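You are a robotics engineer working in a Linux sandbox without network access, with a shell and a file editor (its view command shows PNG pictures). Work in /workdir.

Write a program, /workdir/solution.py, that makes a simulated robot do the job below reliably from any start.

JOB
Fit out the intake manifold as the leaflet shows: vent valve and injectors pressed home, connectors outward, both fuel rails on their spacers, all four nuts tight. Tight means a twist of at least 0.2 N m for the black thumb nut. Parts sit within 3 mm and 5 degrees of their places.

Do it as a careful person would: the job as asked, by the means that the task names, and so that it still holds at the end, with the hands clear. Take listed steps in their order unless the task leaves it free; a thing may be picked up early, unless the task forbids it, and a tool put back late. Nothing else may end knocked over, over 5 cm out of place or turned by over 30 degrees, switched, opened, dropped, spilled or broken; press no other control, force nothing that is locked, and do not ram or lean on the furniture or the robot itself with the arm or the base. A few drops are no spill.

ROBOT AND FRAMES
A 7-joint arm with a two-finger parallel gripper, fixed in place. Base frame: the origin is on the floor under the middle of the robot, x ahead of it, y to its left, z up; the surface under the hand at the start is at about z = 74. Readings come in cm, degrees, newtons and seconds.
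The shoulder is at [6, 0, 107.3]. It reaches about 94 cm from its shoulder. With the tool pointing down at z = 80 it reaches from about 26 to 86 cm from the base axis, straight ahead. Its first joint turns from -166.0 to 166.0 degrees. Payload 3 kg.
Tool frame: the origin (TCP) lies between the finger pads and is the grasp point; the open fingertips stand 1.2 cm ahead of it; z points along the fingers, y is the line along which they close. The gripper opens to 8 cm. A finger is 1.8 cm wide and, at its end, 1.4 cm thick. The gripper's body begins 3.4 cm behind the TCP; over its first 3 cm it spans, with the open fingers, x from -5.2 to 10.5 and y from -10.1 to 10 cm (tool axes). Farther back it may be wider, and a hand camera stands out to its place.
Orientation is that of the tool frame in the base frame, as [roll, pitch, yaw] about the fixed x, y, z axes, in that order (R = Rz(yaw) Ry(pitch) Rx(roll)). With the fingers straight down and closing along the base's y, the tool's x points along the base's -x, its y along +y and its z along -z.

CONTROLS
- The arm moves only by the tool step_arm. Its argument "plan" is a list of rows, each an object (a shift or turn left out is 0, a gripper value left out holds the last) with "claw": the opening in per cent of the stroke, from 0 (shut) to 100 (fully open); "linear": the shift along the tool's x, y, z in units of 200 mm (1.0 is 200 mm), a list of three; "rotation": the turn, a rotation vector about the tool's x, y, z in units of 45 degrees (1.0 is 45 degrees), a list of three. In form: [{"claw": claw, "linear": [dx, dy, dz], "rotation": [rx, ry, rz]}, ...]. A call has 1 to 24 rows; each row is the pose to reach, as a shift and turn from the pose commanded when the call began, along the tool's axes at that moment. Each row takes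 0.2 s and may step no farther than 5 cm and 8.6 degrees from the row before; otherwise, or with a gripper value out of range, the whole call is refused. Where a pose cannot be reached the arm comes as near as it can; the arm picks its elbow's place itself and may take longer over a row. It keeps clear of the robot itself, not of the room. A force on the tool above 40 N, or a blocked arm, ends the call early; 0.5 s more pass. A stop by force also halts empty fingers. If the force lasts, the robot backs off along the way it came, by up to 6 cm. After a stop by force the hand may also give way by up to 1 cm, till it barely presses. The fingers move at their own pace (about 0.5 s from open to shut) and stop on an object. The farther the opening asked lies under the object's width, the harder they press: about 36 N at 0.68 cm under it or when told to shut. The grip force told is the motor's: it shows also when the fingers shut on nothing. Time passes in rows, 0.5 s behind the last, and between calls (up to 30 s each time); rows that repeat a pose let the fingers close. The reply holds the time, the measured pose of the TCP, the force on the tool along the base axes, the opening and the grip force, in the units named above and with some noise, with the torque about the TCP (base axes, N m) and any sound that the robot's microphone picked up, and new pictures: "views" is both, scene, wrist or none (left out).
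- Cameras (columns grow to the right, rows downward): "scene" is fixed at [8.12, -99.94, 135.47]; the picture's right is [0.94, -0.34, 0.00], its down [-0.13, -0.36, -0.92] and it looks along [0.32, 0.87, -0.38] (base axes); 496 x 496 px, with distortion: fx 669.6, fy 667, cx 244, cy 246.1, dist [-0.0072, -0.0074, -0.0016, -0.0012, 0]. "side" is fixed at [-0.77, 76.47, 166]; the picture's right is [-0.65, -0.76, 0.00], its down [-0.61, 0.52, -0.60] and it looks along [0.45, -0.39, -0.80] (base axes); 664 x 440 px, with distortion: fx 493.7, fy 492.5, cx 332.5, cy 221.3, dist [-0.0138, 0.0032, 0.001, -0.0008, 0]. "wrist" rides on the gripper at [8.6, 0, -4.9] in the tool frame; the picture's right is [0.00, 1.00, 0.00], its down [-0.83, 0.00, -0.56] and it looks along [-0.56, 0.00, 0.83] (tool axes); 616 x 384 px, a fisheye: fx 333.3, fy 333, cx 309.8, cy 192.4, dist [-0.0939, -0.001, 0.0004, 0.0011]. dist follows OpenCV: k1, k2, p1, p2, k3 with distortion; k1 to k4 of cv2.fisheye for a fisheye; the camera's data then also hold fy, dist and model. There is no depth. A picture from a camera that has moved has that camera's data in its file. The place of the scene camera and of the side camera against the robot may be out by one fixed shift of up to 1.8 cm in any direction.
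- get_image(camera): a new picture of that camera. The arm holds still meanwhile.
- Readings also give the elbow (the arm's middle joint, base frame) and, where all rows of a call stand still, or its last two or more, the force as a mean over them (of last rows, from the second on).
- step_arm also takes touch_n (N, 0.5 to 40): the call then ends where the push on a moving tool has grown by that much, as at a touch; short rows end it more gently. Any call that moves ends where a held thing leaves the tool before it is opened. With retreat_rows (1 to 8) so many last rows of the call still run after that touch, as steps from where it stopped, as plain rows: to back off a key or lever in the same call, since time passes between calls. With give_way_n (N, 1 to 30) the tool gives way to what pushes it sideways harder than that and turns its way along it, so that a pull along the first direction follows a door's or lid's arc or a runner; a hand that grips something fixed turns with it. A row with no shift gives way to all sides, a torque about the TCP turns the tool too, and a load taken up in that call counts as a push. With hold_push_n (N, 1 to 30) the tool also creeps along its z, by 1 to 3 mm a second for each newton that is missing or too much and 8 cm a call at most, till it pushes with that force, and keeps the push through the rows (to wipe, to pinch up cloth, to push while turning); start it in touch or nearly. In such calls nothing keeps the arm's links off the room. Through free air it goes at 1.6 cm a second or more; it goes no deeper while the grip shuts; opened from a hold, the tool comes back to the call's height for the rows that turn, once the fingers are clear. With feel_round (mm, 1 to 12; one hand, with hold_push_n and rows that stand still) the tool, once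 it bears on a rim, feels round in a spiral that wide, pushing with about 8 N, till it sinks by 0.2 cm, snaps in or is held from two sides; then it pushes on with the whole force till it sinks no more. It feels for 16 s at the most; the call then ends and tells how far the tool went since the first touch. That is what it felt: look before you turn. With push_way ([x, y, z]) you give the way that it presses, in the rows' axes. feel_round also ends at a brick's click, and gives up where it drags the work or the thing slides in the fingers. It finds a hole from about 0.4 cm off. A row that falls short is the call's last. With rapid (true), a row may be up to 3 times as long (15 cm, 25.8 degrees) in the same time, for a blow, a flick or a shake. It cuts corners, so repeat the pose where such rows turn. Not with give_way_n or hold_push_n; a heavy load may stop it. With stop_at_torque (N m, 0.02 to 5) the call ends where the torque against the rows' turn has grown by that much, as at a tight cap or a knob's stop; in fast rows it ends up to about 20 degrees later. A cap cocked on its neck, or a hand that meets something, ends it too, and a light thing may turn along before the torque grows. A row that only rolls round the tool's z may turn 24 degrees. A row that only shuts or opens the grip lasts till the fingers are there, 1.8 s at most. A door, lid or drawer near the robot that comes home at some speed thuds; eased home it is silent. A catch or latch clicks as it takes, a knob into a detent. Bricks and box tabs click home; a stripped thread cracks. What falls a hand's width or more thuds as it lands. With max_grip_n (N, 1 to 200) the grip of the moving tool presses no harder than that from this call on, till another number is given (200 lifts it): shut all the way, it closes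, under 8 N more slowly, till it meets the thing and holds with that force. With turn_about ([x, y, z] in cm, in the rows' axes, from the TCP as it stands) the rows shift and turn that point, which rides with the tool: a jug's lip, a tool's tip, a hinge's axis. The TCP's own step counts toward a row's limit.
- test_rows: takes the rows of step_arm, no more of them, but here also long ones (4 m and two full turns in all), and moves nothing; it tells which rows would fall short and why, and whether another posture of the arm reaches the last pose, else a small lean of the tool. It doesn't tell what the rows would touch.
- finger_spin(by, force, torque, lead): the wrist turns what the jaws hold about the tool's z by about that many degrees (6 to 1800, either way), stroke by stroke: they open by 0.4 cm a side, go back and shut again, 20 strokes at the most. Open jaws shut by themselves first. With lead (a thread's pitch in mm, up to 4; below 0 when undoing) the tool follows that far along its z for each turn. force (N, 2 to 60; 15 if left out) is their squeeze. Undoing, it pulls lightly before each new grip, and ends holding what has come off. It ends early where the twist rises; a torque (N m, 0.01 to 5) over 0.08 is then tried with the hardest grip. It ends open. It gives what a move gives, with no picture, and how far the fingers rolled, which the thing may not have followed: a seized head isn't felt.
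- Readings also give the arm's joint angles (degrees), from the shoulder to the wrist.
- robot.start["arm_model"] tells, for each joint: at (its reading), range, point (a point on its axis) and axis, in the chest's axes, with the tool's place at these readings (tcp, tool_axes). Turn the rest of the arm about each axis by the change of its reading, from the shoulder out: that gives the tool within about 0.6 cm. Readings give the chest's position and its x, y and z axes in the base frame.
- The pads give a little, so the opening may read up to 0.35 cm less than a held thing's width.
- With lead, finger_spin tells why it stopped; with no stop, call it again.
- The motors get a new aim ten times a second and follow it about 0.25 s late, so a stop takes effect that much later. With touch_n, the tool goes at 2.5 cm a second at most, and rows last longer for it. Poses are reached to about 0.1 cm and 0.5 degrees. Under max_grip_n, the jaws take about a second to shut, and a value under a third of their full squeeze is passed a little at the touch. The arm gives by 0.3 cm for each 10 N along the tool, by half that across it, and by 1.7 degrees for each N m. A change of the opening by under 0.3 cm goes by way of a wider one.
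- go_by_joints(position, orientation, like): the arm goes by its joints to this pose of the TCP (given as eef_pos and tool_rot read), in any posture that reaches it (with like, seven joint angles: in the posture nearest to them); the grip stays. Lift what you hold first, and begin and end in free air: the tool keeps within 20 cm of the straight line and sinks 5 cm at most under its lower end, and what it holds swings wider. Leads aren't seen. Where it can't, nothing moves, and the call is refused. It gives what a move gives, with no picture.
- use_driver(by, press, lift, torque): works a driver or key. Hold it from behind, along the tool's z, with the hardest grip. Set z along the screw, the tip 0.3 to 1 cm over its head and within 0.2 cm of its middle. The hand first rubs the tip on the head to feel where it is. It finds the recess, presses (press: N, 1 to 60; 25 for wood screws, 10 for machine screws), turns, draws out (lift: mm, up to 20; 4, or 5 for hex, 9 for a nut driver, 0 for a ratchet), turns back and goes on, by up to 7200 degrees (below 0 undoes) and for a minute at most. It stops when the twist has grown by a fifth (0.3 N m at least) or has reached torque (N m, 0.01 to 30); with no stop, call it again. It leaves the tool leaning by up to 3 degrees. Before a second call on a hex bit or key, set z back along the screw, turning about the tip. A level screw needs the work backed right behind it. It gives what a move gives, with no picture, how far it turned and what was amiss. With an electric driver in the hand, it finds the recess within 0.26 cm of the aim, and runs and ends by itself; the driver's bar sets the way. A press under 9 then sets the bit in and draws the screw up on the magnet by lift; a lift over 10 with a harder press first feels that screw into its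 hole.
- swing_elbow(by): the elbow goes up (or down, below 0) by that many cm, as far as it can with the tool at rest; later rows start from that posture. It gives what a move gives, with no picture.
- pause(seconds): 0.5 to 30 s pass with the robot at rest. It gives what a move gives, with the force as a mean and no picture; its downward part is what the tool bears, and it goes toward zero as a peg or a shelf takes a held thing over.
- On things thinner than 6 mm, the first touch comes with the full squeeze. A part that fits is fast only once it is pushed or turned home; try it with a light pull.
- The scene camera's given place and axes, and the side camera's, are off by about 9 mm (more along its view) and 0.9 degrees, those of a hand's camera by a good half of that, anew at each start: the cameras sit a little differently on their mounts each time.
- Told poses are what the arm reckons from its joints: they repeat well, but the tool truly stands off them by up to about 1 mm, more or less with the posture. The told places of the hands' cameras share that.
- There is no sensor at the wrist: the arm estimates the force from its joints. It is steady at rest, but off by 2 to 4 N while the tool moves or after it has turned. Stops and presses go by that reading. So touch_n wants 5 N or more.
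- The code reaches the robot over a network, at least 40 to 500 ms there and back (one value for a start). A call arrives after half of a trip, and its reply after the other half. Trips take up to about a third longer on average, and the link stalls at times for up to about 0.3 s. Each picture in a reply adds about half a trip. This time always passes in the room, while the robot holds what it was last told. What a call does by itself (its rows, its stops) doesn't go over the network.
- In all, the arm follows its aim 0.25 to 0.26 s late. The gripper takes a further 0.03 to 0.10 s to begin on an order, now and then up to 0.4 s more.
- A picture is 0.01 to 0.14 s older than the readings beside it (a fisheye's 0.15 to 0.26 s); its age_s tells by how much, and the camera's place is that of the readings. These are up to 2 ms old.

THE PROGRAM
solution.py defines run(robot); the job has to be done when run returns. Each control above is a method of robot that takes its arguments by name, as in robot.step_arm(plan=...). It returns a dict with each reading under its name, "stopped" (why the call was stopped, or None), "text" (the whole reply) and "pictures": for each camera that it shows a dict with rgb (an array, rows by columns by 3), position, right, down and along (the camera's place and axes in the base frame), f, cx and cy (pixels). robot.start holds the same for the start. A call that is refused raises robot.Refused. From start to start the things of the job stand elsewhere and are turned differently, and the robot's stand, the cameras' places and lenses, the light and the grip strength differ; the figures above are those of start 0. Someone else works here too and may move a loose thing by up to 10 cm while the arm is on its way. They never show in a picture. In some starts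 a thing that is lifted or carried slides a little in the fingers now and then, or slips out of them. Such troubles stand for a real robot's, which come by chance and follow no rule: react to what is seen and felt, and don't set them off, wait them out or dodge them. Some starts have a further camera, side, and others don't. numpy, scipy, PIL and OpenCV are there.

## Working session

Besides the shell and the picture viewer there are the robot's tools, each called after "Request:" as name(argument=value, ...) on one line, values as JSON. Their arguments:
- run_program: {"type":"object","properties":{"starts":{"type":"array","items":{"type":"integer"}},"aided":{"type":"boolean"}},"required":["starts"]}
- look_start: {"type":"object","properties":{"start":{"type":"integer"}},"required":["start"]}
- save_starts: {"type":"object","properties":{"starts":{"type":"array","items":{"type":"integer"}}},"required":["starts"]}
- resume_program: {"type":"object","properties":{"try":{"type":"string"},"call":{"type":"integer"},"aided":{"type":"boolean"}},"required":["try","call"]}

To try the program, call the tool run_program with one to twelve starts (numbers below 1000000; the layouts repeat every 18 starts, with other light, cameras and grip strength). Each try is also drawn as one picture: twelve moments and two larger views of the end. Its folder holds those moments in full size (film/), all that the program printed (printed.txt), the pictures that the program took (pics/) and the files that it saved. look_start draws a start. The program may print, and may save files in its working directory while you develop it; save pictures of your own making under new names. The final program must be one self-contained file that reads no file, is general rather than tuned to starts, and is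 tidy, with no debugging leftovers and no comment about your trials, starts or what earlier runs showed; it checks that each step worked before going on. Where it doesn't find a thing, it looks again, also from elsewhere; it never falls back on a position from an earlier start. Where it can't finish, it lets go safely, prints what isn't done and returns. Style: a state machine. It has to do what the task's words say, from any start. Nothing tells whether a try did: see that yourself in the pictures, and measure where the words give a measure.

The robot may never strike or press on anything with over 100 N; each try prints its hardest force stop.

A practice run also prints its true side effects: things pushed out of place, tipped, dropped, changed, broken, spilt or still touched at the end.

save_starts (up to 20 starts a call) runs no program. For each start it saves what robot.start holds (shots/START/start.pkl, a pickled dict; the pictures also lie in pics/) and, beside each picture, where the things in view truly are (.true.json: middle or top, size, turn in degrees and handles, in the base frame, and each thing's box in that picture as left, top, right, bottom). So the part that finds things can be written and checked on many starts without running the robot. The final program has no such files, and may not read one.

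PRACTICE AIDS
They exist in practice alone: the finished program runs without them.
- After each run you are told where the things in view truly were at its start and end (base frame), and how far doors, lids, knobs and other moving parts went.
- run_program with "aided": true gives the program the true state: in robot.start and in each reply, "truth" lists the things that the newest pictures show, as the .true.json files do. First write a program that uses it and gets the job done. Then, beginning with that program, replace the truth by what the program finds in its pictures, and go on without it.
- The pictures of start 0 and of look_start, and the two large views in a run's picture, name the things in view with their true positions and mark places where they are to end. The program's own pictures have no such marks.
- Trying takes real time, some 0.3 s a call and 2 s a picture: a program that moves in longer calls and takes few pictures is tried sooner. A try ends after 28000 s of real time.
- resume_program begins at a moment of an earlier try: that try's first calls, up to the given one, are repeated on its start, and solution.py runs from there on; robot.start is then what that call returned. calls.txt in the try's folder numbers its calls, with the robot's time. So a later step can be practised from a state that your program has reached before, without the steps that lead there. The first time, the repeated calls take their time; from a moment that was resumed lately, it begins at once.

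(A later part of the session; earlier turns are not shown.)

```bash
cd /workdir && cat src/h_hand.py
```

```text
# ----------------------------------------------------------------------------- skills

EMPTY = 0.9   # fingers closer than this hold nothing
RAIL_WIDTH = 2.19
INJECTOR_WIDTH = 3.505  # over its connector
THREAD = 0.1  # the studs' pitch
TORQUE = 0.23  # N m: what a nut needs, and a margin
LIGHT = 3      # a grip in which a part can turn
FIRM = 28      # a grip that slips on a nut well above that twist
PUSH = {VALVE: 18, INJECTOR: 11, SPACER: 6}
CONNECTOR_GRIPS = [  # openings and poses: on the connector's sides, and from its end across the injector
    (3.2, [Pose([0, 1.8, 4.3], turn(EX, pitch) @ hand_down(yaw)) for pitch in (0, -15) for yaw in (-90, 90)]),
    (4.6, [Pose([0, 0.84, 4.3], turn(EY, pitch) @ hand_down(yaw)) for pitch in range(-40, 41, 10) for yaw in (0, 180)])]


class Hand:
    """Looking, fetching and handling. Each skill checks its outcome and raises Setback if it failed."""

    def __init__(self, arm, sight):
        self.arm, self.sight, self.world = arm, sight, sight.world
        self.planner, self.surveyor = Planner(self.world, arm), Surveyor(sight)
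        self.part = self.hold = None  # what is held, and its pose in the tool frame

    def expect(self, ran=True):
        if self.part:
            self.part.pose = self.arm.pose @ self.hold
            if self.arm.gap < EMPTY:
                raise Setback(f"the {self.part.shape.name} slipped out")
        if not ran:
            raise Setback(self.arm.stopped)

    def travel(self, goal, opening=None, **options):
        leap = self.planner.leap(goal, self.part, self.hold)
        if leap:
            self.arm.leap(*leap)
        path = self.planner.route(goal, opening or self.arm.gap, self.part, self.hold)
        arrived = self.arm.glide(path, step=2.6 if self.part else 4.7, opening=opening, **options)
        if not arrived and self.arm.gap > EMPTY:
            self.planner.failed.append(goal)
        self.expect(arrived)

    def shift(self, by, **options):
        self.expect(self.arm.move(self.arm.aim.shifted(by), **options))

    def look(self, target, distance, turned=0, lean=8, skipped=()):
        self.travel(self.planner.viewpoint(target, distance, turned, lean, skipped), opening=8, rest=2, look=True)
        return self.arm.view

    def search(self, shape, place):
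        """Looks about a place for a part that the world lacks. Tells whether one was found."""
        surveyor, views, lacking = self.surveyor, [], self.surveyor.lacking(shape)
        target = level(place) + (self.world.floor(place + 5 * UP) + 2) * UP
        if shape is RAIL:
            surveyor.find_rail([self.look(target, 40, turned, lean) for turned, lean in ((-70, 17), (0, 40), (0, 0), (70, 17))])
        for distance, turns in ((27, (-70, 70)), (38, (20, -150))) * (shape is not RAIL):
            if surveyor.lacking(shape) == lacking:
                views += [self.look(target, distance, turned, 17) for turned in turns]
                surveyor.find_small(shape, views)
        return surveyor.lacking(shape) < lacking

    def confirm(self, thing, view):
        """Refines a loose part's pose with a close picture. Tells whether the part is still there."""
        shape, sight = thing.shape, self.sight
        self.world.things.remove(thing)
        for views in [[view, *thing.views[:2]]] + [[view]] * (shape is not RAIL):
            if shape is RAIL:
                pose = self.surveyor.refine_rail(thing.pose, views)
            else:
                kept = sight.fit(shape, thing.pose, views, FREE if len(views) > 1 else RESTING)
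                score, pose = self.surveyor.identify(shape, thing.pose(shape.mark), views)
                pose = kept if sight.match(shape, kept, views) > score + 0.05 else pose
            score = sight.match(shape, pose, [view])
            note("confirm", len(views), "%.2f" % score, np.round(thing.pose.apart(pose), 2), shape=shape, pose=pose)  #dev
            if score > 0.45 and (shape is not RAIL or self.surveyor.ears_seen(pose, views) > 0.75):
                thing.pose, thing.views = pose, views
                self.world.things.append(thing)
                return True
        return False

    def measure(self, thing, home):
        """Measures how a part sits in its seat. Tells whether it is there at all."""
        shape, sight, own = thing.shape, self.sight, [thing]
        if shape is RAIL:
            views = [self.look(home(ear), 21, 0, lean, own) for ear, leans in zip(EARS, ((45, 0), (0, 45))) for lean in leans]
            pose = sight.fit(shape, home, views, (0.5, 0.5, 1.5, 5, 5, 2), own, home.R, (1.0, 0.5, 0.3, 0.15, 0.1))
            score, thing.pose = sight.match(shape, pose, views, own), pose
        else:
            views = [self.look(home(shape.middle), 19, 0, lean, own) for lean in (45, 0)]
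            groups = [[home @ Pose(rise * UP, turn(UP, yaw)) for rise in (0, 0.6, 1.2)] for yaw in range(0, 360, 360 if shape.round else 15)]
            pose = sight.fit(shape, home, views, (0.2, 0.2, 0.5, 3, 3, 15), own)
            score, thing.pose = max((sight.match(shape, pose, views, own) + 0.03, pose),
                                    sight.choose(shape, groups, views, (0.2, 0.2, 0.5, 3, 3, 15), 2, own), key=first)
        if shape is INJECTOR:  # its turn is read from above alone, since two pictures may disagree about its place
            upright = Pose(thing.pose.p, turn(UP, heading(thing.pose.R[:, 0])))
            pose = sight.fit(shape, upright, views[-1:], (0.3, 0.3, 0.2, 2, 2, 15), own, reaches=(0.3, 0.15, 0.1, 0.1))
            thing.pose = thing.pose @ Pose(R=turn(UP, heading(upright.R.T @ pose.R[:, 0])))
        thing.views = views
        note("check %.2f" % score, np.round(home.local(thing.pose.p), 2), np.round(rotvec(home.R.T @ thing.pose.R), 1), shape=shape, pose=thing.pose)  #dev
        return score > 0.45

    def approach(self, thing, grasp):
        """Goes up to a thing and returns a close picture of it."""
        before, points = grasp.pose.shifted(-7 * grasp.pose.axis), thing.pose(thing.shape.points)
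        if thing.shape is RAIL:
            thing.views = [self.look(ear, 21, skipped=[thing]) for ear in thing.pose(EARS)]
        if self.world.hidden((before @ CAMERA).p, points[norm(points - grasp.pose.p) < 6], [thing]).mean() > 0.4:
            return self.look(grasp.pose.p, 18, skipped=[thing])
        self.travel(before, opening=grasp.opening, rest=2, look=True)
        return self.arm.view

    def pick(self, thing, grasp):
        """Takes hold of a thing. Tells whether it sits in the fingers as planned."""
        arm, before = self.arm, grasp.pose.shifted(-7 * grasp.pose.axis)
        self.travel(before, opening=grasp.opening, rest=1)
        if arm.move(grasp.pose, step=0.5, rest=1, touch_n=7) or norm(arm.pose.p - grasp.pose.p) < 0.5:
            arm.grip(LIGHT)  # slowly first, lest the thing swing round and flick a neighbour away
            arm.grip()
            if arm.gap > EMPTY:
                hold = top_first(thing.shape, arm.pose.inverse() @ thing.pose)
                self.part, self.hold = thing, squared(RAIL, hold) if thing.shape is RAIL else hold
                return abs(arm.gap - RAIL_WIDTH) < 0.12 if thing.shape is RAIL else abs(arm.gap - grasp.width + 0.1) < 0.45
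            arm.open(grasp.opening)
        arm.move(before, step=2)
        raise Setback(f"the fingers did not get hold of the {thing.shape.name}")

    def lift(self):
        self.shift(3 * self.planner.way_out(self.arm.gap, self.part, self.hold), step=0.8)

    def release(self, slack=SLACK):
        """Opens and draws back along the fingers."""
        arm = self.arm
        self.part.pose, self.part.views = arm.pose @ self.hold, ()
        self.part = self.hold = None
        arm.open(min(8, arm.gap + 2 * slack))
        arm.move(arm.aim.shifted(-5.5 * arm.aim.axis), step=1.5)

    def put_down(self):
        """Sets the held part down in an open place."""
        goal = self.planner.free_place(self.part, self.hold)
        self.travel(goal.shifted(3 * UP), rest=1)
        self.arm.move(goal.shifted(0.05 * UP), step=0.35, rest=1, touch_n=9 if self.part.shape is RAIL else 6)
        self.release(0.75)

    def shove(self):
        """Rolls or drags the held rail, stretch by stretch so that the elbow can be kept up, and lets it go."""
        arm, path = self.arm, self.planner.shoving(self.part, self.arm.aim)[1]
        for stretch in (path[k:k + 4] for k in range(0, len(path), 4)):
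            arm.raise_elbow()
            clear = self.planner.arm_room(arm.chain.inverse(stretch, arm.joints)[0]).min() > 0.3
            if not (clear and arm.move(*stretch, step=0.7, rest=1, touch_n=15)):
                break
        self.release()

    def see_hold(self, spread):
        """Measures how the part sits in the fingers; its slant may be off by spread degrees."""
        sight, view, shape, own = self.sight, self.arm.picture(), self.part.shape, [self.part]
        axis = view.tool.R @ self.hold.axis
        across = unit(np.cross(view.tool.R[:, 1], axis))
        axes = np.c_[across, np.cross(axis, across), axis]
        slanted = [view.tool @ pivoted(self.hold, slant(self.hold) + more) for more in range(-spread, spread + 1, 10)]
        if shape is RAIL:  # the pads square it, and nothing in sight marks its length
            poses = [sight.fit(shape, pose, [view], (0.01, 0.07, 0.5, 0.3, 10, 0.01), own, axes) for pose in slanted]
            score, pose = max(((sight.match(shape, pose, [view], own), pose) for pose in poses), key=first)
            pose = pose @ Pose(EX * (pose.local(view.tool(0.6 * UP)) - self.hold.local(0.6 * UP)))
        else:
            groups = [[pose.shifted(x * across + z * axis) for x in (-0.5, 0, 0.5) for z in (-1, -0.5, 0, 0.5, 1)] for pose in slanted]
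            score, pose = sight.choose(shape, groups, [view], (0.3, 0.1, 0.5, 3, 10, 8), 3, own, axes)
            options = [(score - 0.06 * abs(across @ (pose.p - view.tool(self.hold.p))), pose)]
            for give, credit in [(10, 0.04)] + [(0.5, 0.1)] * (shape in (SPACER, NUT) and spread < 30):  # a stub's slant shows poorly
                kept = sight.fit(shape, view.tool @ self.hold, [view], (0.07, 0.1, 0.5, 3, give, 8), own, axes, (0.3, 0.15, 0.1, 0.1))
                options.append((sight.match(shape, kept, [view], own) + credit, kept))
            score, pose = max(options, key=first)
            askew = wrap(2 * heading(pose.R.T @ view.tool.R[:, 1]) - 180) / 2
            if shape is INJECTOR and abs(askew) < 13 and abs(self.arm.width - INJECTOR_WIDTH) < 0.028:
                pose = pose @ Pose(R=turn(UP, askew))  # the connector's end lies flat on a pad
        note("hold %.2f" % score, np.round(view.tool.local(pose(GRIP_HEIGHT[shape] * UP)), 2), "slant %.1f" % slant(view.tool.inverse() @ pose), np.round(self.hold.apart(view.tool.inverse() @ pose), 2), shape=shape, pose=pose)  #dev
        if score < 0.45:
            raise Setback(f"the {shape.name} does not sit in the fingers as it should")
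        self.part.pose, self.hold = pose, view.tool.inverse() @ pose

    def right(self, degrees):
        """Turns the held part between the pads to about this slant."""
        start, *path = self.planner.stroke(self.part, self.hold, degrees)
        self.travel(start, rest=1)
        if 0.05 < INJECTOR_WIDTH - self.arm.width < 0.9:
            raise Setback("the injector is about to roll out of the fingers")
        self.arm.send([self.arm.aim] * 3, opening=0, max_grip_n=LIGHT)
        self.arm.move(*path, step=0.5, rest=1, touch_n=14)
        self.arm.grip()
        self.hold = pivoted(self.hold, degrees)
        clear = self.arm.aim.shifted(0.8 * self.world.frame.R[:, 0])
        self.expect(self.arm.move(clear, Pose(level(clear.p) + start.p * UP, clear.R), step=1.5, rest=3, look=True))
        self.see_hold(40)

    def line_up(self, placing):
        """Holds the part just over its seat. Returns the tool pose at which it will be home."""
        seat, goal, world = placing.seat, placing.pose, self.world
        above = (seat.depth + 0.9) * UP
        self.travel(goal.shifted(above + 1.5 * UP))
        for _ in range(4):
            self.expect(self.arm.move(goal.shifted(above), step=0.8, rest=3, look=True))
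            self.see_hold(20)
            frame = self.sight.fit(MANIFOLD, world.frame, [self.arm.view], (0.15, 0.15, 0.03, 0.01, 0.01, 0.1),
                                   [world.manifold], reaches=(0.25, 0.12, 0.1))
            before, goal = goal, aligned(seat.shape, self.hold, frame @ seat.pose, goal)
            note("line up", np.round(frame(seat.pose.p) - world.frame(seat.pose.p), 2), np.round(before.apart(goal), 2))  #dev
            if self.planner.room([goal], hand_boxes(self.arm.gap)[2:], [self.part])[0] < 0 or angle(goal.axis, -UP) > 62:
                raise Setback(f"the {seat.shape.name} has shifted in the fingers")
            if np.all(np.array(before.apart(goal)) < (0.6, 4)):
                self.expect(self.arm.move(goal.shifted(above - 0.4 * UP), step=0.3, rest=1))
                note("line err", np.round(self.arm.pose.p - goal.p - above + 0.4 * UP, 2), np.round(rotvec(self.arm.pose.R @ goal.R.T), 2))  #dev
                return goal
        raise Setback(f"the {seat.shape.name} does not keep still in the fingers")

    def feel_in(self):
        self.arm.move(self.arm.aim, rest=3, hold_push_n=8, feel_round=4, push_way=(-self.arm.aim.R[2]).tolist())
        note("felt")  #dev
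        self.expect()

    def insert(self, goal, seat):
        """Lowers the part into its bore or onto its stud, feeling for the way if need be. Tells whether it went in."""
        def height():
            return arm.pose.p[2] - goal.p[2]

        arm, shape, sounds = self.arm, seat.shape, len(self.arm.sounds)
        ran = arm.move(goal.shifted((seat.depth - (0.7 if shape is NUT else 0.95)) * UP), step=0.15, rest=1, touch_n=5)
        self.expect()
        if not ran and height() > seat.depth - 0.6:
            self.feel_in()
        if shape in (VALVE, INJECTOR):
            self.press(PUSH[shape])
            return len(arm.sounds) > sounds or height() < 0.1
        if shape is SPACER:
            arm.move(arm.aim.shifted((goal.p[2] + 0.1 - arm.aim.p[2]) * UP), step=0.3, rest=1, touch_n=8)
        return height() < (1.2 if shape is NUT else 3.5)

    def thread(self, home, radius):
        """Lowers a rail in circles onto the tips of its studs. Tells whether both have found its ears."""
        arm, rail, goal = self.arm, self.part, home @ self.hold.inverse()
        self.expect(arm.move(goal.shifted(2.8 * UP), step=0.3, rest=2))
        goal = goal.shifted((arm.aim.p - arm.pose.p) * UP)
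        rows = [goal.turned(turn(UP, 3.5 * radius * np.sin(0.63 * k)), goal.p).shifted(radius * turn(UP, 52 * k)[0] + z * UP)
                for k, z in enumerate(np.linspace(2.25, 1.8, 21))]
        arm.send(rows + [goal.shifted(1.8 * UP)] * 3, look=True, touch_n=18)
        self.expect()
        self.see_hold(10)
        note("circled", np.round(home.local(rail.pose(EARS)) - EARS, 2).tolist())  #dev
        flat = Pose(level(rail.pose.p) + (home.p[2] + 1.7) * UP, turn(UP, heading(rail.pose.R[:, 0])))
        arm.move(flat @ self.hold.inverse(), step=0.1, rest=3, look=True, touch_n=18)
        self.expect()
        self.see_hold(10)
        note("levelled", np.round(home.local(rail.pose(EARS)) - EARS, 2).tolist(), arm.force)  #dev
        if (rail.pose(EARS) - home(EARS))[:, 2].max() < 2.05:
            return True
        self.shift(1.6 * UP, step=0.3)
        return False

    def lay(self, goal):
        """Lays a rail on its spacers. It would jam on one stud alone, so it is threaded on both first."""
        def height():
            return self.part.middle[2] - home(RAIL.middle)[2]

        home = goal @ self.hold
        if not any(self.thread(home, radius) for radius in (0.2, 0.25, 0.45, 0.65)):
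            return False
        self.arm.move(self.arm.aim.shifted((0.1 - height()) * UP), step=0.15, rest=1, touch_n=8)
        self.expect()
        if height() > 0.5:
            self.feel_in()
        return height() < 0.5

    def press(self, force):
        """Pushes down, by small steps, until the push has grown to this force."""
        arm = self.arm
        for _ in range(20):
            if arm.force[2] > force:
                return
            self.shift(-np.clip((force - arm.force[2]) / 45, 0.08, 0.25) * UP, rest=2)
        raise Setback("the part gives way")

    def straddle(self, thing, point, preferred=()):
        """Sets the fingers about a fitted part: with a preferred grip, or else straight down at point. Returns their opening."""
        plain = 2 * thing.shape.radius + 1.3, [Pose(point, self.world.frame.R @ hand_down(yaw)) for yaw in range(0, 360, 15)]
        opening, goal = self.planner.straddling([*preferred, plain], [thing] + [self.world.manifold] * (thing.shape is not INJECTOR))
        self.travel(goal.shifted(2.5 * UP), opening=opening, rest=1)
        self.expect(self.arm.move(goal, step=0.5, rest=1, touch_n=7))
        return opening

    def adjust(self, thing, home):
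        """Takes a fitted part from above, turns it as its seat wants and presses it home."""
        arm, shape = self.arm, thing.shape
        upright = Pose(level(home.p) + thing.pose.p * UP, turn(UP, heading(thing.pose.R[:, 0])))
        stiff = shape is INJECTOR and thing.seat.fast  # then it turns only by its connector
        self.straddle(thing, upright((shape.height if shape is INJECTOR else GRIP_HEIGHT[shape]) * UP),
                      [(opening, [upright @ pose for pose in poses]) for opening, poses in CONNECTOR_GRIPS if stiff])
        arm.grip()
        if not shape.round:
            arm.move(arm.aim.turned(home.R @ upright.R.T, home.p), rest=2)
            arm.move(arm.aim.shifted(level(arm.pose.p - arm.aim.p)), rest=2)
        self.press(PUSH[shape])
        arm.open(arm.gap + 2 * SLACK)
        self.shift(4 * UP, step=1.5)

    def tighten(self, nut, home):
        """Runs a nut down its stud, then turns on until a firm grip slips on it. Tells whether it came tight."""
        def centre():
            arm.open(opening)
            self.expect(arm.move(Pose(point, swing(arm.aim.axis, -UP) @ arm.aim.R), step=0.5, rest=1))

        arm, point, tight = self.arm, home(GRIP_HEIGHT[NUT] * UP), False
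        opening = self.straddle(nut, point)
        degrees = 360 * np.clip(nut.pose.p[2] - home.p[2] + 0.3, 0.1, 1.2) / THREAD
        while degrees > 30 and not tight:
            reply = arm.call("finger_spin", by=min(degrees, 1800), force=FIRM if degrees < 900 else 15, torque=TORQUE, lead=10 * THREAD)
            reached = re.search(r"about ([0-9.]+) N m|rose to the torque", arm.stopped or "")
            tight = bool(reached) and float(reached[1] or TORQUE) >= TORQUE
            degrees -= max(reply.get("fingers rolled", 0), 300)
            note("spun", tight, reply.get("fingers rolled"), arm.stopped, np.round(arm.pose.p - point, 2))  #dev
            centre()
        arm.move(arm.aim @ Pose(R=turn(UP, min(0, arm.chain.high[6] - 100 - arm.joints[6]))))
        arm.grip(FIRM)
        arm.move(arm.aim @ Pose(R=turn(UP, 80)))
        arm.open(opening)
        self.shift(5 * UP, step=1.5)
        return tight
```

```bash
cd /workdir && sed -n 1,240p src/g_plan.py
```

```text
# --------------------------------------------------------------------------- planning

Grasp = collections.namedtuple("Grasp", "cost pose width opening direct")
Placing = collections.namedtuple("Placing", "cost seat pose")

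GRIP_HEIGHT = {INJECTOR: 3.95, VALVE: 2.7, SPACER: 2.4, NUT: 1.85, RAIL: 1.6}
SLACK = 0.45  # how far each finger opens to let go
STEEP = 42    # a part that slants more than this is righted by its top end
CARRY = 8.0   # the added cost of a grasp that serves only to move a part to a better place
ELBOW_OUT = np.array([-45, -22, 65, -5, 60, 20, -35])  # from a tightly folded posture, to the side where the forearm has room
PROBE = [(0, 0, 4, 0.1, 0.1, 4)]  # an upright needle, for telling how far things stand from a place


def slant(hold):
    """By how much a held part is turned, between the pads, from hanging along the fingers."""
    return np.degrees(np.arctan2(-hold.axis[0], -hold.axis[2]))


def pivoted(hold, degrees):
    """The held part after it has turned between the pads to this slant."""
    return hold.turned(turn(EY, degrees - slant(hold)), hold(hold.local(0.2 * UP) * UP))


def top_first(shape, hold):
    """A spacer has no top of its own: the end nearer the hand serves."""
    return hold @ Pose(SPACER.height * UP, UPENDED) if shape is SPACER and hold.axis[2] > 0 else hold


def squared(shape, hold):
    """A held part once its faces, its ends or its flanks lie flat on the pads."""
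    k = abs(hold.R[1]).argmax()
    across = hold.R[:, k] * np.sign(hold.R[1, k]) if shape is RAIL or k == 2 else EY - hold.axis * hold.axis[1]
    return hold.turned(swing(across, EY), np.zeros(3))


def aligned(shape, hold, target, tool):
    """The tool pose that brings a held part to target; for a round part the one turned least from tool."""
    if shape.round:
        held = tool @ hold
        target = Pose(target.p, swing(held.axis, target.axis) @ held.R)
    return target @ hold.inverse()


def is_shoved(thing, grasp):
    """A rail is lifted only by its middle; from elsewhere it is rolled or dragged."""
    return thing.shape is RAIL and abs(thing.pose.local(grasp.pose.p)[0]) > 3.4


def trailing(head, tail, step, count):
    """The motions of a long thing whose head is drawn on, step by step, while its tail trails."""
    motions = [Pose()]
    for _ in range(count):
        at, behind = motions[-1]([head, tail])
        motions.append(motions[-1].turned(turn(UP, heading(at + step - behind) - heading(at - behind)), at).shifted(step))
    return motions


class Planner:
    """Chooses poses and paths that the arm reaches and that keep clear of what is known."""

    def __init__(self, world, arm):
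        self.world, self.arm, self.chain = world, arm, arm.chain
        self.failed = []  # tool poses at which something did not work

    def room(self, poses, boxes, skipped=()):
        return np.minimum(clearance(poses, boxes, self.world.others(*skipped)), lowest(poses, boxes) - self.world.bench)

    def laden_room(self, poses, gap, thing, hold):
        """Room for the hand together with what it may hold."""
        gaps = self.room(poses, hand_boxes(gap), [thing])
        return np.minimum(gaps, self.room([o @ hold for o in poses], thing.shape.boxes, [thing])) if hold else gaps

    def arm_room(self, q):
        """The gap between the wrist with the forearm and the things, in these postures."""
        _, _, points, axes = self.chain.forward(q)
        poses = [Pose(p, np.c_[np.cross(y, z), y, z]) for p, y, z in zip(points[:, 5], axes[:, 5], -axes[:, 4])]
        return self.room(poses, np.array([[0, 3.8, 0, 3, 9, 4.8], [0, 3.8, 13, 4.8, 9, 16]]))

    def effort(self, poses, lift=0):
        """The cost of being at these poses, and so far above: strain, the turn to get there, and failures there."""
        q, strain = self.chain.inverse(poses)
        if lift:
            strain = np.maximum(strain, self.chain.inverse([o.shifted(lift * UP) for o in poses])[1])
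        cost = np.where(self.arm_room(q) > 0.5, 2 * strain + abs(q[:, 6] - self.arm.joints[6]) / 900, np.inf)
        p, R = stack(poses)
        for pose in self.failed:
            alike = 1.8 * (np.einsum("nij,ij->n", R, pose.R) > 2.85) + 1.5 * (abs(R[:, :, 1] @ pose.R[:, 1]) > 0.95)
            cost += alike * (norm(p - pose.p) < 2)
        return cost

    def tightness(self, poses, gap, skipped, lifts=(0.6, 2.0, 4.0, 7.0)):
        """The cost of narrow room for the hand at these poses and above them; infinite where there is none."""
        boxes = hand_boxes(gap)
        above = np.min([self.room([o.shifted(lift * UP) for o in poses], boxes, skipped) for lift in lifts], 0)
        return np.where(np.minimum(self.room(poses, boxes, skipped), above) > 0.1, 4 * ramp(above, 0.85, 0) ** 2, np.inf)

    def tracks(self, sweep):
        """Ways with the ends and turns of a sweep: itself, and lanes over, before and behind the manifold."""
        yield sweep
        a, b = self.world.frame.local([sweep[0].p, sweep[-1].p])
        for lane in (0, -3, 3, -16, 16, a[1], b[1]):
            corners = self.world.frame([a, *((np.clip(u, -26, 26), lane, z) for u, _, z in (a, b)), b])
            gone = np.r_[0, np.cumsum(norm(np.diff(corners, axis=0)) + 1e-6)]
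            places = np.transpose([np.interp(np.linspace(0, gone[-1], len(sweep)), gone, along) for along in corners.T])
            yield [Pose(p, o.R) for p, o in zip(places, sweep)]

    def raised(self, track, floors, clear):
        """A path over the track, as little above the floors as is clear, with a rise and a descent at its ends."""
        heights, blocked = np.array(floors), np.arange(len(track))
        while len(blocked):
            poses = [track[k].shifted((heights[k] + more - track[k].p[2]) * UP) for k in blocked for more in (0, 3)]
            blocked = blocked[~clear(poses).reshape(-1, 2).all(1)]
            heights[blocked] += 0.8
        gone = np.cumsum([0] + [d + a / 8 for d, a in (a.apart(b) for a, b in zip(track, track[1:]))])
        heights = np.max(heights - 0.9 * np.maximum(0, abs(gone - gone[:, None]) - 1.5), 1)
        across = [o.shifted((z - o.p[2]) * UP) for o, z in zip(track, heights)]
        up, down = ([track[k].toward(across[k], share) for share in np.arange(10) / 10] for k in (0, -1))
        return up + across + down[::-1]

    def hazard(self, path, shape, hold):
        """How likely a part that fell from this path would be lost, off the bench or down between the runners."""
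        held = [o @ hold for o in path]
        middles = np.array([o(shape.middle) for o in held])
        u, v, _ = abs(self.world.frame.local(middles)).T
        over_plenum = (u < 20) & (v < 5)
        bounce = 1 + 0.35 * np.maximum(0, lowest(held, shape.boxes) - self.world.bench - LEDGE[2] * over_plenum)
        to_runners = np.where(over_plenum, 5 - v, 2.5 * np.hypot(np.maximum(0, u - 20), np.maximum(0, v - 12)))
        to_edge = np.array([self.world.margin(p) for p in middles])
        spans = [max(d, a / 3) for d, a in (a.apart(b) for a, b in zip(path, path[1:]))]
        return spans @ (0.02 + 0.5 * np.exp(-to_runners / bounce) + np.exp(-np.maximum(0, to_edge) / bounce))[1:]

    def route(self, goal, gap, thing=None, hold=None):
        """A clear path to goal. A part is carried low, and where a fall would do least harm."""
        room = functools.partial(self.laden_room, gap=gap, thing=thing, hold=hold)
        boxes, margin, (sweep, postures) = hand_boxes(gap), 1.2 if hold else 1.8, self.arm.sweep(goal)
        if not sweep:
            raise Setback("out of reach")
        gaps = room(sweep)
        if np.all(np.array(goal.apart(sweep[0])) < (5, 45)) and gaps.min() > max(0.3, min(margin, *gaps[[0, -1]] - 0.1)):
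            return sweep
        heights = stack(sweep)[0][:, 2]
        under = np.minimum(lowest(sweep, boxes), lowest([o @ hold for o in sweep], thing.shape.boxes) if hold else np.inf)
        floors = heights - under + self.world.bench + (2.5 if hold else 5)
        kept = [0, -1] if hold else slice(None)
        floors[kept] = np.maximum(floors, heights)[kept]
        options = []
        for track in self.tracks(sweep):
            path = self.raised(track, floors, lambda poses: room(poses) > margin)
            q, strain = self.chain.inverse(path[10:-10:2], postures[::2])
            cost = np.sum(20 * np.isinf(strain) + 100 * (self.arm_room(q) < 0.3) + (q[:, 5] < 8))  # a straight wrist may flip
            options.append((cost + (self.hazard(path, thing.shape, hold) if hold else 0), path))
            if options[-1][0] == 0:
                break
        return min(options, key=first)[1]

    def leap(self, goal, thing, hold):
        """A pose over goal, with its posture, to go to by the joints where rows would leave the arm twisted; or None."""
        arm, usual = self.arm, self.chain.inverse([goal])[0][0]
        flipped, folded = abs(arm.joints[4]) > 90 and abs(arm.joints[4] - usual[4]) > 90, usual[3] > self.chain.high[3]
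        adrift = arm.joints[2] < 20 if folded else abs(arm.joints[2]) > 25 or abs(arm.joints[6] - usual[6]) > 90
        if not flipped and (thing or not adrift):
            return None
        highs = [goal.shifted(max(0, arm.aim.p[2] - goal.p[2]) * UP)]
        highs += [o.shifted(more * UP) for o in highs * int(flipped or folded) + [arm.aim] * int(flipped) for more in (6, 15)]
        ends, strains = self.chain.inverse(highs)
        if folded:
            ends = self.chain.inverse(highs, ends + ELBOW_OUT)[0]
        for high, end in itertools.compress(zip(highs, ends), strains < (3 if flipped or folded else 1)):
            postures = np.linspace(arm.joints, end, 40)
            p, R = self.chain.forward(postures)[:2]
            gaps = self.laden_room(list(map(Pose, p, R)), arm.gap, thing, hold)
            if (gaps.min() > (gaps[0] - 0.1 if flipped else 1.9) and self.arm_room(postures).min() > 1.9
                    and norm(p - np.linspace(p[0], p[-1], 40)).max() < 17 and p[:, 2].min() > min(p[[0, -1], 2]) - 4):
                return high, end
        return None

    def viewpoint(self, target, distance, turned=0, lean=8, skipped=()):
        """A pose for a picture of target, as near as can be to the given turn from facing outward and lean."""
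        options = [(abs(more) / 30 + extra / 25 + back / 8,
                    viewpoint(target, distance + back, heading(target - self.chain.shoulder) + turned + more, lean + extra))
                   for more in (0, -30, 30, -60, 60, -120, 120, 180) for extra in (0, 10, 20, 30, 40) for back in (0, 6, 14)]
        costs, poses = zip(*options)
        costs = costs + self.effort(poses) + 100 * (self.room(poses, hand_boxes(8)) < 1.9)
        costs += [6 * self.world.hidden((o @ CAMERA).p, target + 0.7 * sphere(6), skipped).mean() for o in poses]
        if costs.min() > 99:
            raise Setback("no place to look from")
        return poses[costs.argmin()]

    def way_out(self, gap, thing, hold):
        """The direction in which the hand, with what it holds, gets clear most easily."""
        now = self.arm.aim

        def room(way):
            path = [now.shifted(way * far) for far in (0.7, 1.5, 2.5, 4)]
            return np.minimum(0.6, self.laden_room(path, gap, thing, hold)).sum() + way[2]

        return max([UP, -now.axis, *unit(UP + 0.6 * circle(8))], key=room)

    def closings(self, thing, direct):
        """Directions in which the fingers may close on a thing, each with a cost."""
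        R, axis = thing.pose.R, thing.pose.axis
        if thing.shape is RAIL:  # across its faces, or along it on an ear
            ways = [(0, R @ turn(EX, face + roll) @ EY) for roll in range(-20, 21, 5) for face in ((0,) if direct else (0, 90))]
            ways += [(abs(yaw) / 15 + abs(roll) / 20, turn(np.cross(UP, R[:, 0]), roll) @ turn(UP, yaw) @ R[:, 0])
                     for yaw in (0, -15, 15) for roll in (0, -12, 12) if not direct]
        elif not direct:
            yaws = np.r_[heading(self.world.frame.R[:, 0]) + np.arange(0, 180, 15), heading(axis), heading(axis) + 90]
            ways = [(2 * abs(np.sin(2 * np.radians(angle(way, axis)))), way) for way in (turn(UP, yaw) @ EX for yaw in yaws)]
        elif thing.shape is INJECTOR:
            ways = [((off / 13) ** 2, R @ turn(UP, off) @ EY) for off in (-15, -10, -5, 0, 5, 10, 15)]
            ways += [(0.6 + (off / 25) ** 2, R @ turn(UP, off) @ EX) for off in (-20, -10, 0, 10, 20)]
        else:
            start = unit(np.cross(axis, UP if abs(axis[2]) < 0.98 else self.world.frame.R[:, 0]))
            ways = [(0, turn(axis, degrees) @ start) for degrees in range(0, 180, 15)]
        return [(cost + 3.5 * abs(way[2]), side * way) for cost, way in ways for side in (-1, 1) if abs(way[2]) < 0.55]

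    def grip_places(self, thing, R, direct):
        """Where on a thing the tool may stand, each with a cost."""
        shape, height = thing.shape, GRIP_HEIGHT[thing.shape]
        if shape is RAIL:
            if abs(R[:, 1] @ thing.pose.R[:, 0]) > 0.7:
                spots = [(out, ear + [0, -out, 0.4]) for ear in EARS for out in (0.1, 0.45)]
            else:
                spots = [(x * x / 3, shape.core + x * EX) for x in np.arange(-2.8, 3, 0.7)]
                spots += [(0, shape.core + side * x * EX) for x in np.arange(4, 20, 1.4) for side in (-1, 1) if not direct]
            return [(cost + rise, thing.pose(spot) + (0.4 + rise) * UP) for cost, spot in spots for rise in (0, 0.4, 0.8)]
        heights = [height]
        if shape is SPACER:
            heights = [shape.core[2] + (height - shape.core[2]) * round(thing.pose.axis[2])]
        if not direct:
            heights = [shape.core[2]] + [z for z in np.arange(0.6, shape.height, 0.9) if abs(thing.pose.axis @ R[:, 1]) < 0.8]
        rises = (0, 0.2, 0.4, 0.6, 0.85) + (1.1, 1.35) * int(shape is SPACER and abs(thing.pose.axis[2]) > 0.9)
        spots = [z * UP for z in heights] + [height * UP + out * EY for out in (2.15, 2.7) if shape is INJECTOR and not direct]
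        return [(1.5 * rise ** 2 + 3 * abs(x) + (not direct) * norm(spot - height * UP) / 3, thing.pose(spot) + rise * UP + x * R[:, 0])
                for spot in spots for rise in rises for x in ((0,) if direct and not shape.round else (0, -0.45, 0.45))]

    def grasp_options(self, thing, direct):
        """Costs and poses, cheapest first."""
        options = []
        for (cost, way), pitch in itertools.product(self.closings(thing, direct), range(-40, 51 if direct else 71, 10)):
```

```bash
cd /workdir && sed -n 240,470p src/g_plan.py
```

```text
        for (cost, way), pitch in itertools.product(self.closings(thing, direct), range(-40, 51 if direct else 71, 10)):
            z = turn(way, pitch) @ unit(way * way[2] - UP)
            R = np.c_[np.cross(way, z), way, z]
            for more, place in self.grip_places(thing, R, direct):
                askew = direct and slant(top_first(thing.shape, Pose(place, R).inverse() @ thing.pose))
                more += (askew / 120) ** 4 if thing.shape is INJECTOR else abs(askew) / 40
                options.append((cost + more + (pitch / 45) ** 2 + CARRY * (not direct), Pose(place, R)))
        floors = lowest([pose for _, pose in options], hand_boxes(2))
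        return sorted(itertools.compress(options, floors > self.world.bench + 0.1), key=first)

    def grasp(self, thing, seats, limit=np.inf):
        """The best grasp of a thing, if any. A direct one lets it be fitted at one of the seats, another only moved."""
        cloud = thing.pose(np.r_[thing.shape.points, thing.shape.skin[:, :3]])
        best, verdicts = Grasp(limit, None, 0, 0, False), {}
        for direct in (True, False) if seats else (False,):
            options = self.grasp_options(thing, direct) if direct or best.cost > CARRY else []
            while options and options[0][0] < best.cost - 0.15 * (best.cost % CARRY if best.pose else 0):
                batch, options = [self.enclose(cloud, *option, direct) for option in options[:150]], options[150:]
                for grasp in self.feasible(thing, [grasp for grasp in batch if grasp], best.cost):
                    if grasp.cost < best.cost:
                        dragged = is_shoved(thing, grasp) and abs(grasp.pose.R[:, 1] @ thing.pose.R[:, 0]) < 0.7
                        key = direct, dragged or grasp.pose.R.round(2).tobytes(), round(thing.pose.local(grasp.pose.p)[0] / 6)
                        if key not in verdicts:
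                            verdicts[key] = self.outlook(thing, grasp, seats)
                        best = min(best, grasp._replace(cost=grasp.cost + verdicts[key], direct=direct and verdicts[key] < CARRY), key=first)
        return best if best.pose else None

    @staticmethod
    def enclose(cloud, cost, pose, direct):
        """The grasp with the fingers evenly about what lies between them."""
        x, y, z = pose.local(cloud[norm(cloud - pose.p) < 8]).T
        padded, sure = (y[(abs(x) < 0.9 - rim) & (abs(z - 0.2) < 1 - rim)] for rim in (0, 0.3))
        passed = y[(abs(x) < 1.1) & (z < 1.3)]
        if len(padded) and np.ptp(padded) > 1.1 and not np.any((abs(x) < 2.2) & (z < -3.2)):
            middle = (padded.min() + padded.max()) / 2
            cost += 2 * (not direct) * ramp(np.ptp(passed) - np.ptp(np.r_[middle, sure]), 0.2, 0.9)  # held by the pads' rims only
            if abs(passed - middle).max() < 3.75:
                return Grasp(cost, pose.shifted(middle * pose.R[:, 1]), np.ptp(padded), 2 * abs(passed - middle).max(), direct)
        return None

    def feasible(self, thing, grasps, limit):
        """Those of the grasps that are in reach and have room, with their openings; cheapest first."""
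        sized, found = collections.defaultdict(list), []
        gaps = self.room([g.pose for g in grasps], hand_boxes(0)[6:], [thing]) if grasps else []
        for (grasp, gap), (slack, cost) in itertools.product(zip(grasps, gaps), ((0.7, 0), (0.45, 0.4), (0.22, 1.2))):
            if gap > 0.1 and grasp.cost + cost < limit:
                sized[min(8.0, round(5 * grasp.opening + 10 * slack) / 5)].append(grasp._replace(cost=grasp.cost + cost))
        for opening, group in sized.items():
            boxes = hand_boxes(opening)
            group = list(itertools.compress(group, self.room([g.pose for g in group], boxes[:6], [thing]) > 0.1))
            if group:
                poses = [g.pose for g in group]
                way_in = np.min([self.room([o.shifted(-back * o.axis) for o in poses], boxes, [thing]) for back in (1.5, 3.5, 7)]
                                + [clearance(poses, boxes[7:], [thing]) - 0.1], 0)
                costs = np.minimum(self.tightness(poses, opening, [thing]), 2.5 + 4 * ramp(way_in, 0.85, 0) ** 2)
                costs[way_in < 0.1] = np.inf
                found += [g._replace(cost=g.cost + cost, opening=opening) for g, cost in zip(group, costs) if g.cost + cost < limit]
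        efforts = np.maximum(*(self.effort([g.pose.shifted(-back * g.pose.axis) for g in found]) for back in (0, 7))) if found else []
        return sorted((g._replace(cost=g.cost + effort) for g, effort in zip(found, efforts) if np.isfinite(effort)), key=first)

    def outlook(self, thing, grasp, seats):
        """What it would cost to fit a thing, or else to set it down, after this grasp."""
        hold = top_first(thing.shape, grasp.pose.inverse() @ thing.pose)
        if is_shoved(thing, grasp):
            return 0.5 * self.shoving(thing, grasp.pose)[0]
        if thing.shape is RAIL:
            return 0.5 * self.placing(thing, squared(RAIL, hold), seats).cost if grasp.direct else 3
        cost = 0.5 * self.righting(thing, hold, seats)[0] if grasp.direct else np.inf
        if cost >= CARRY:
            cost = CARRY * grasp.direct + 0.5 * self.lowered(thing.shape, hold, grasp.pose, grasp.width)[0]
        before, after = clearance([thing.pose, grasp.pose @ squared(thing.shape, hold)], thing.shape.boxes, self.world.others(thing), 0.0)
        return cost + 3 * ramp(before - after, 0.2, 0.6)  # the fingers would swing it into a neighbour

    def righting(self, thing, hold, seats):
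        """The cost of fitting a held part, and the slant to which it has to be turned next, if any."""
        options, now = [(self.placing(thing, hold, seats).cost, None)], slant(hold)
        cocked = thing.shape is INJECTOR and 0.5 < abs(hold.R[1, 1]) < 0.972  # it would roll off its connector's edge
        propped = thing.shape is INJECTOR and hold.R[2, 1] > 0.45             # its connector would catch on the ledge
        if thing.shape in (INJECTOR, VALVE, SPACER) and options[0][0] > 1.2:
            if STEEP <= abs(now) < 118 and not propped:
                aim = np.sign(now) * (18 if thing.shape is INJECTOR else 28)
                options.append((self.righting(thing, pivoted(hold, aim), seats)[0] + 1, aim))
            for aim in (0, -12, 12, -28, 28, -37, 37) if abs(now) < STEEP and not cocked else ():
                strokes = np.ceil(abs(aim - now) / 35)
                if abs(aim - now) > 7 and min(options, key=first)[0] > strokes + 2 * (abs(aim) > 12):
                    options.append((self.placing(thing, pivoted(hold, aim), seats).cost + strokes, now + (aim - now) / strokes))
        return min(options, key=first)

    def placing(self, thing, hold, seats):
        """The best seat and tool pose for a held part."""
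        yaws = range(0, 360, 15 if thing.shape.round else 360)
        options = [(seat, self.world.frame @ seat.pose @ Pose(R=turn(UP, yaw)) @ hold.inverse()) for seat in seats for yaw in yaws]
        poses, tilt = [pose for _, pose in options], angle(hold.axis, -UP)
        if tilt > 62:
            return Placing(np.inf, None, None)
        x, y, z = hold(thing.shape.points).T
        gap = np.ptp(np.r_[0, y[(abs(x) < 1) & (z < 1.3)]]) + 2 * SLACK
        stud = [self.world.manifold] * (thing.shape in (SPACER, NUT))
        cramped = np.array([seat.cramped for seat, _ in options])  # such seats go first, while there is a choice
        costs = self.effort(poses, seats[0].depth + 2.4) + self.tightness(poses, gap, [thing] + stud)
        costs += (tilt / 35) ** 2 + 1.6 * (cramped.max() - cramped)
        if stud:
            ways = norm(stack(poses)[0] - thing.middle) / 25
            costs += np.where(clearance(poses, hand_boxes(gap), stud) > 0.1, ways - ways.min(), np.inf)
        return Placing(costs.min(), *options[costs.argmin()])

    def straddling(self, grips, skipped):
        """The best opening and pose, from openings with their poses that are given in order of preference."""
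        options = []
        for rank, (gap, poses) in enumerate(grips):
            options += zip(3 * rank + self.effort(poses, 2.5) + self.tightness(poses, gap, skipped), itertools.repeat(gap), poses)
        cost, gap, pose = min(options, key=first)
        if not np.isfinite(cost):
            raise Setback("no room above a fitted part")
        return gap, pose

    def stroke(self, thing, hold, degrees):
        """A path along which the plenum's blind end turns a lightly held part to this slant."""
        before, side = slant(hold), np.sign(slant(hold) - degrees)
        holds = [pivoted(hold, now) for now in np.linspace(before, degrees, 8)]
        if abs(before) < STEEP:  # sideways, with its foot against the wall
            R, path = turn(EY, 8 - side * degrees) @ hand_down(90 - 90 * side), []
            for turned in holds:
                points, foot = turned(thing.shape.points) @ R.T, R @ turned.p
                edge = min(foot[2] + 1.1, -1.5)
                path.append(Pose(LEDGE - [points[points[:, 2] < edge, 0].min(initial=0), foot[1], edge], R))
            start = path[0].shifted(1.2 * EX)
        else:  # downward, with its top end on the edge
            R = hand_down(90 + 90 * side)
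            points = hold(thing.shape.points) @ R.T
            touch = -points[points[:, 0] < -1, 2].min(initial=0)
            path = [Pose(LEDGE + [1.3, -(R @ hold(thing.shape.core))[1], z], R) for z in np.linspace(touch, -2.3, 8)]
            start = path[0].shifted(1.2 * UP)
        options = []
        for aside in (0, -1.8, 1.8, -3.6, 3.6):
            poses = [self.world.frame @ o.shifted(aside * EY) for o in [start] + path]
            gap = min(self.room(poses, hand_boxes(self.arm.gap), [thing, self.world.casting]).min(),
                      self.room([o @ h for o, h in zip(poses[1:], holds)], thing.shape.boxes, [thing, self.world.casting]).min())
            if gap > 0.1 and np.isfinite(self.chain.inverse(poses)[1]).all():
                options.append((min(gap, 1) - abs(aside) / 20, poses))
        if not options:
            raise Setback(f"no way to right the {thing.shape.name}")
        return max(options, key=first)[1]

    def lowered(self, shape, hold, now, gap):
        """The tool pose, pitched from now, that best stands the held part on the bench, with its cost."""
        options, boxes = [], hand_boxes(gap + 1.5)
        now = now.turned(swing(now.R[:, 1], level(now.R[:, 1])), now.p)
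        for pitch in range(-100, 101, 10) if shape is not RAIL else range(-50, 51, 2):
            tool = now.turned(turn(now.R[:, 1], pitch), now.p)
            held = tool @ hold
            foot, hand = held(shape.points)[:, 2].min(), lowest([tool], boxes)[0] - 0.25
            askew = min(angle(held.R[2], rest[2]) for rest in shape.rests) * (1 + 4 * (shape is RAIL))
            askew += angle(held.axis, UP) * shape.round * (1 + (shape is NUT))
            options.append((3 * max(0, foot - hand) + askew / 30 + (angle(tool.axis, -UP) / 50) ** 4,
                            tool.shifted((self.world.bench - min(foot, hand)) * UP)))
        return min(options, key=first)

    def free_place(self, thing, hold):
        """A tool pose that sets the held part down in an open place within easy reach."""
        world, low = self.world, self.lowered(thing.shape, hold, self.arm.aim, self.arm.gap)[1]
        spots = [world.frame([u, v, 0]) for u in range(-56, 57, 2) for v in range(-24, 31, 2)]
        spots = [Pose(p) for p in spots if world.margin(p) > 5 and 33 < norm(level(p - self.chain.shoulder)) < 74]
        others = world.others(thing)
        merit = clearance(spots, PROBE, others, 7.0) + clearance(spots, PROBE, [world.casting] + world.loose(LEAFLET), 14.0) / 2
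        merit += [min(15, world.margin(o.p)) / 2.5 - norm(o.p - low.p) / 25 for o in spots]
        merit -= [3 * any(norm(level(o.p - failed.p)) < 12 for failed in self.failed[-4:]) for o in spots]
        foot = level(low(hold(thing.shape.middle))) + world.bench * UP
        options = [(abs(yaw) / 200 - merit[k], low.turned(turn(UP, yaw), foot).shifted(spots[k].p - foot))
                   for k in np.argsort(-merit)[:150:3] for yaw in range(-180, 180, 30)]
        costs, poses = zip(*options)
        costs = costs + self.effort(poses) + self.tightness([o.shifted(0.3 * UP) for o in poses], self.arm.gap + 1.5, [thing])
        costs += 100 * (clearance([o @ hold for o in poses], thing.shape.boxes, others) < 0.8)
        if thing.shape is RAIL:
            overhang = [max(0, 2 - min(map(world.margin, o(hold(RAIL.blocks[-2:, :3]))))) for o in poses]
            costs += 2 * (self.awkwardness(thing, [o @ hold for o in poses]) + overhang)
        if costs.min() > 50:
            raise Setback("no free place")
        return poses[costs.argmin()]

    def awkwardness(self, rail, places):
        """Roughly what it would cost, in each of these places, to take a rail by its middle or to roll it upright."""
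        rolled = places[0].axis[2] < 0.7
        if rolled:
            grips = [Pose(level(ear) + (self.world.bench + 3) * UP, hand_down(heading(o.R[:, 0]) - 90) @ turn(EY, pitch))
                     for o in places for ear in o(EARS) for pitch in (-20, 20, 60)]
        else:
            grips = [Pose(o(RAIL.core) + 0.9 * UP, hand_down(heading(o.R[:, 0]) + yaw) @ turn(EX, roll))
                     for o in places for yaw in (0, 180) for roll in (0, -12, 12)]
        reach = norm(level(stack(grips)[0] - self.chain.shoulder))
        gaps = clearance(grips, hand_boxes(4), self.world.others(rail), 3.0)
        costs = np.minimum(6, self.effort(grips)) + (3 - gaps) / 2 + 4 * ramp(gaps, 1, 0) + np.maximum(0, abs(reach - 55) - 20) / 3
        return costs.reshape(len(places), -1, 3 if rolled else 1).max(2).min(1)

    def shoving(self, rail, tool):
        """The cost and the tool's path for rolling a rail upright by an ear, or for dragging it into easy reach."""
        def passable(motions):
            poses = [(motion @ tool).shifted(0.3 * UP) for motion in motions]
            return poses[:leading(np.isfinite(self.effort(poses)) & (self.room(poses, hand_boxes(2.6), [rail]) > 0.1))]

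        pose, others, options = rail.pose, self.world.others(rail), [(np.inf, [])]
        rolled, x = pose.axis[2] < 0.7, pose.local(tool.p)[0]
        if rolled and abs(tool.R[:, 1] @ pose.R[:, 0]) > 0.7:
            edge = pose([0, RAIL.blocks[0, 4], RAIL.height * (pose.axis[2] < -0.7)])
            path = passable([Pose().turned(turn(pose.R[:, 0], degrees), edge) for degrees in range(0, 81, 5)])
            return 17 - len(path) if len(path) > 12 else np.inf, path
        tail = pose(-170 / np.copysign(abs(x) + 0.5, x) * EX)  # the point that stays still under a sideways push
        least = clearance([pose], RAIL.boxes, others, 0.5)[0] - 0.15, min(8, self.world.margin(pose.p) - 0.5)
        for way in circle(8) @ turn(UP, -heading(pose.R[:, 0])):
            motions = trailing(tool.p, tail, 1.3 * way, 20)
            places = [motion @ pose for motion in motions]
            gaps = np.c_[clearance(places, RAIL.boxes, others), [self.world.margin(o.p) for o in places]]
            path = passable(motions[:leading(np.all(gaps > least, 1))])
            costs = self.awkwardness(rail, places[:len(path) + 1]) + 8 * rolled
            options += [(costs[k] + k / 12, path[:k + 1]) for k in range(2, len(path))]
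        return min(options, key=first)

    def hemmed_in(self, thing, seats):
        """Whether a part would be hard to take once these seats are filled."""
        fitted = [Thing(seat.shape, self.world.frame @ seat.pose) for seat in seats]
        if clearance([Pose(thing.middle)], PROBE, fitted, 12.0)[0] > 11:
            return False
        now = self.grasp(thing, [])
        self.world.things += fitted
        later = now and self.grasp(thing, [], now.cost + 3)
        self.world.things = self.world.others(*fitted)
        return not later
```

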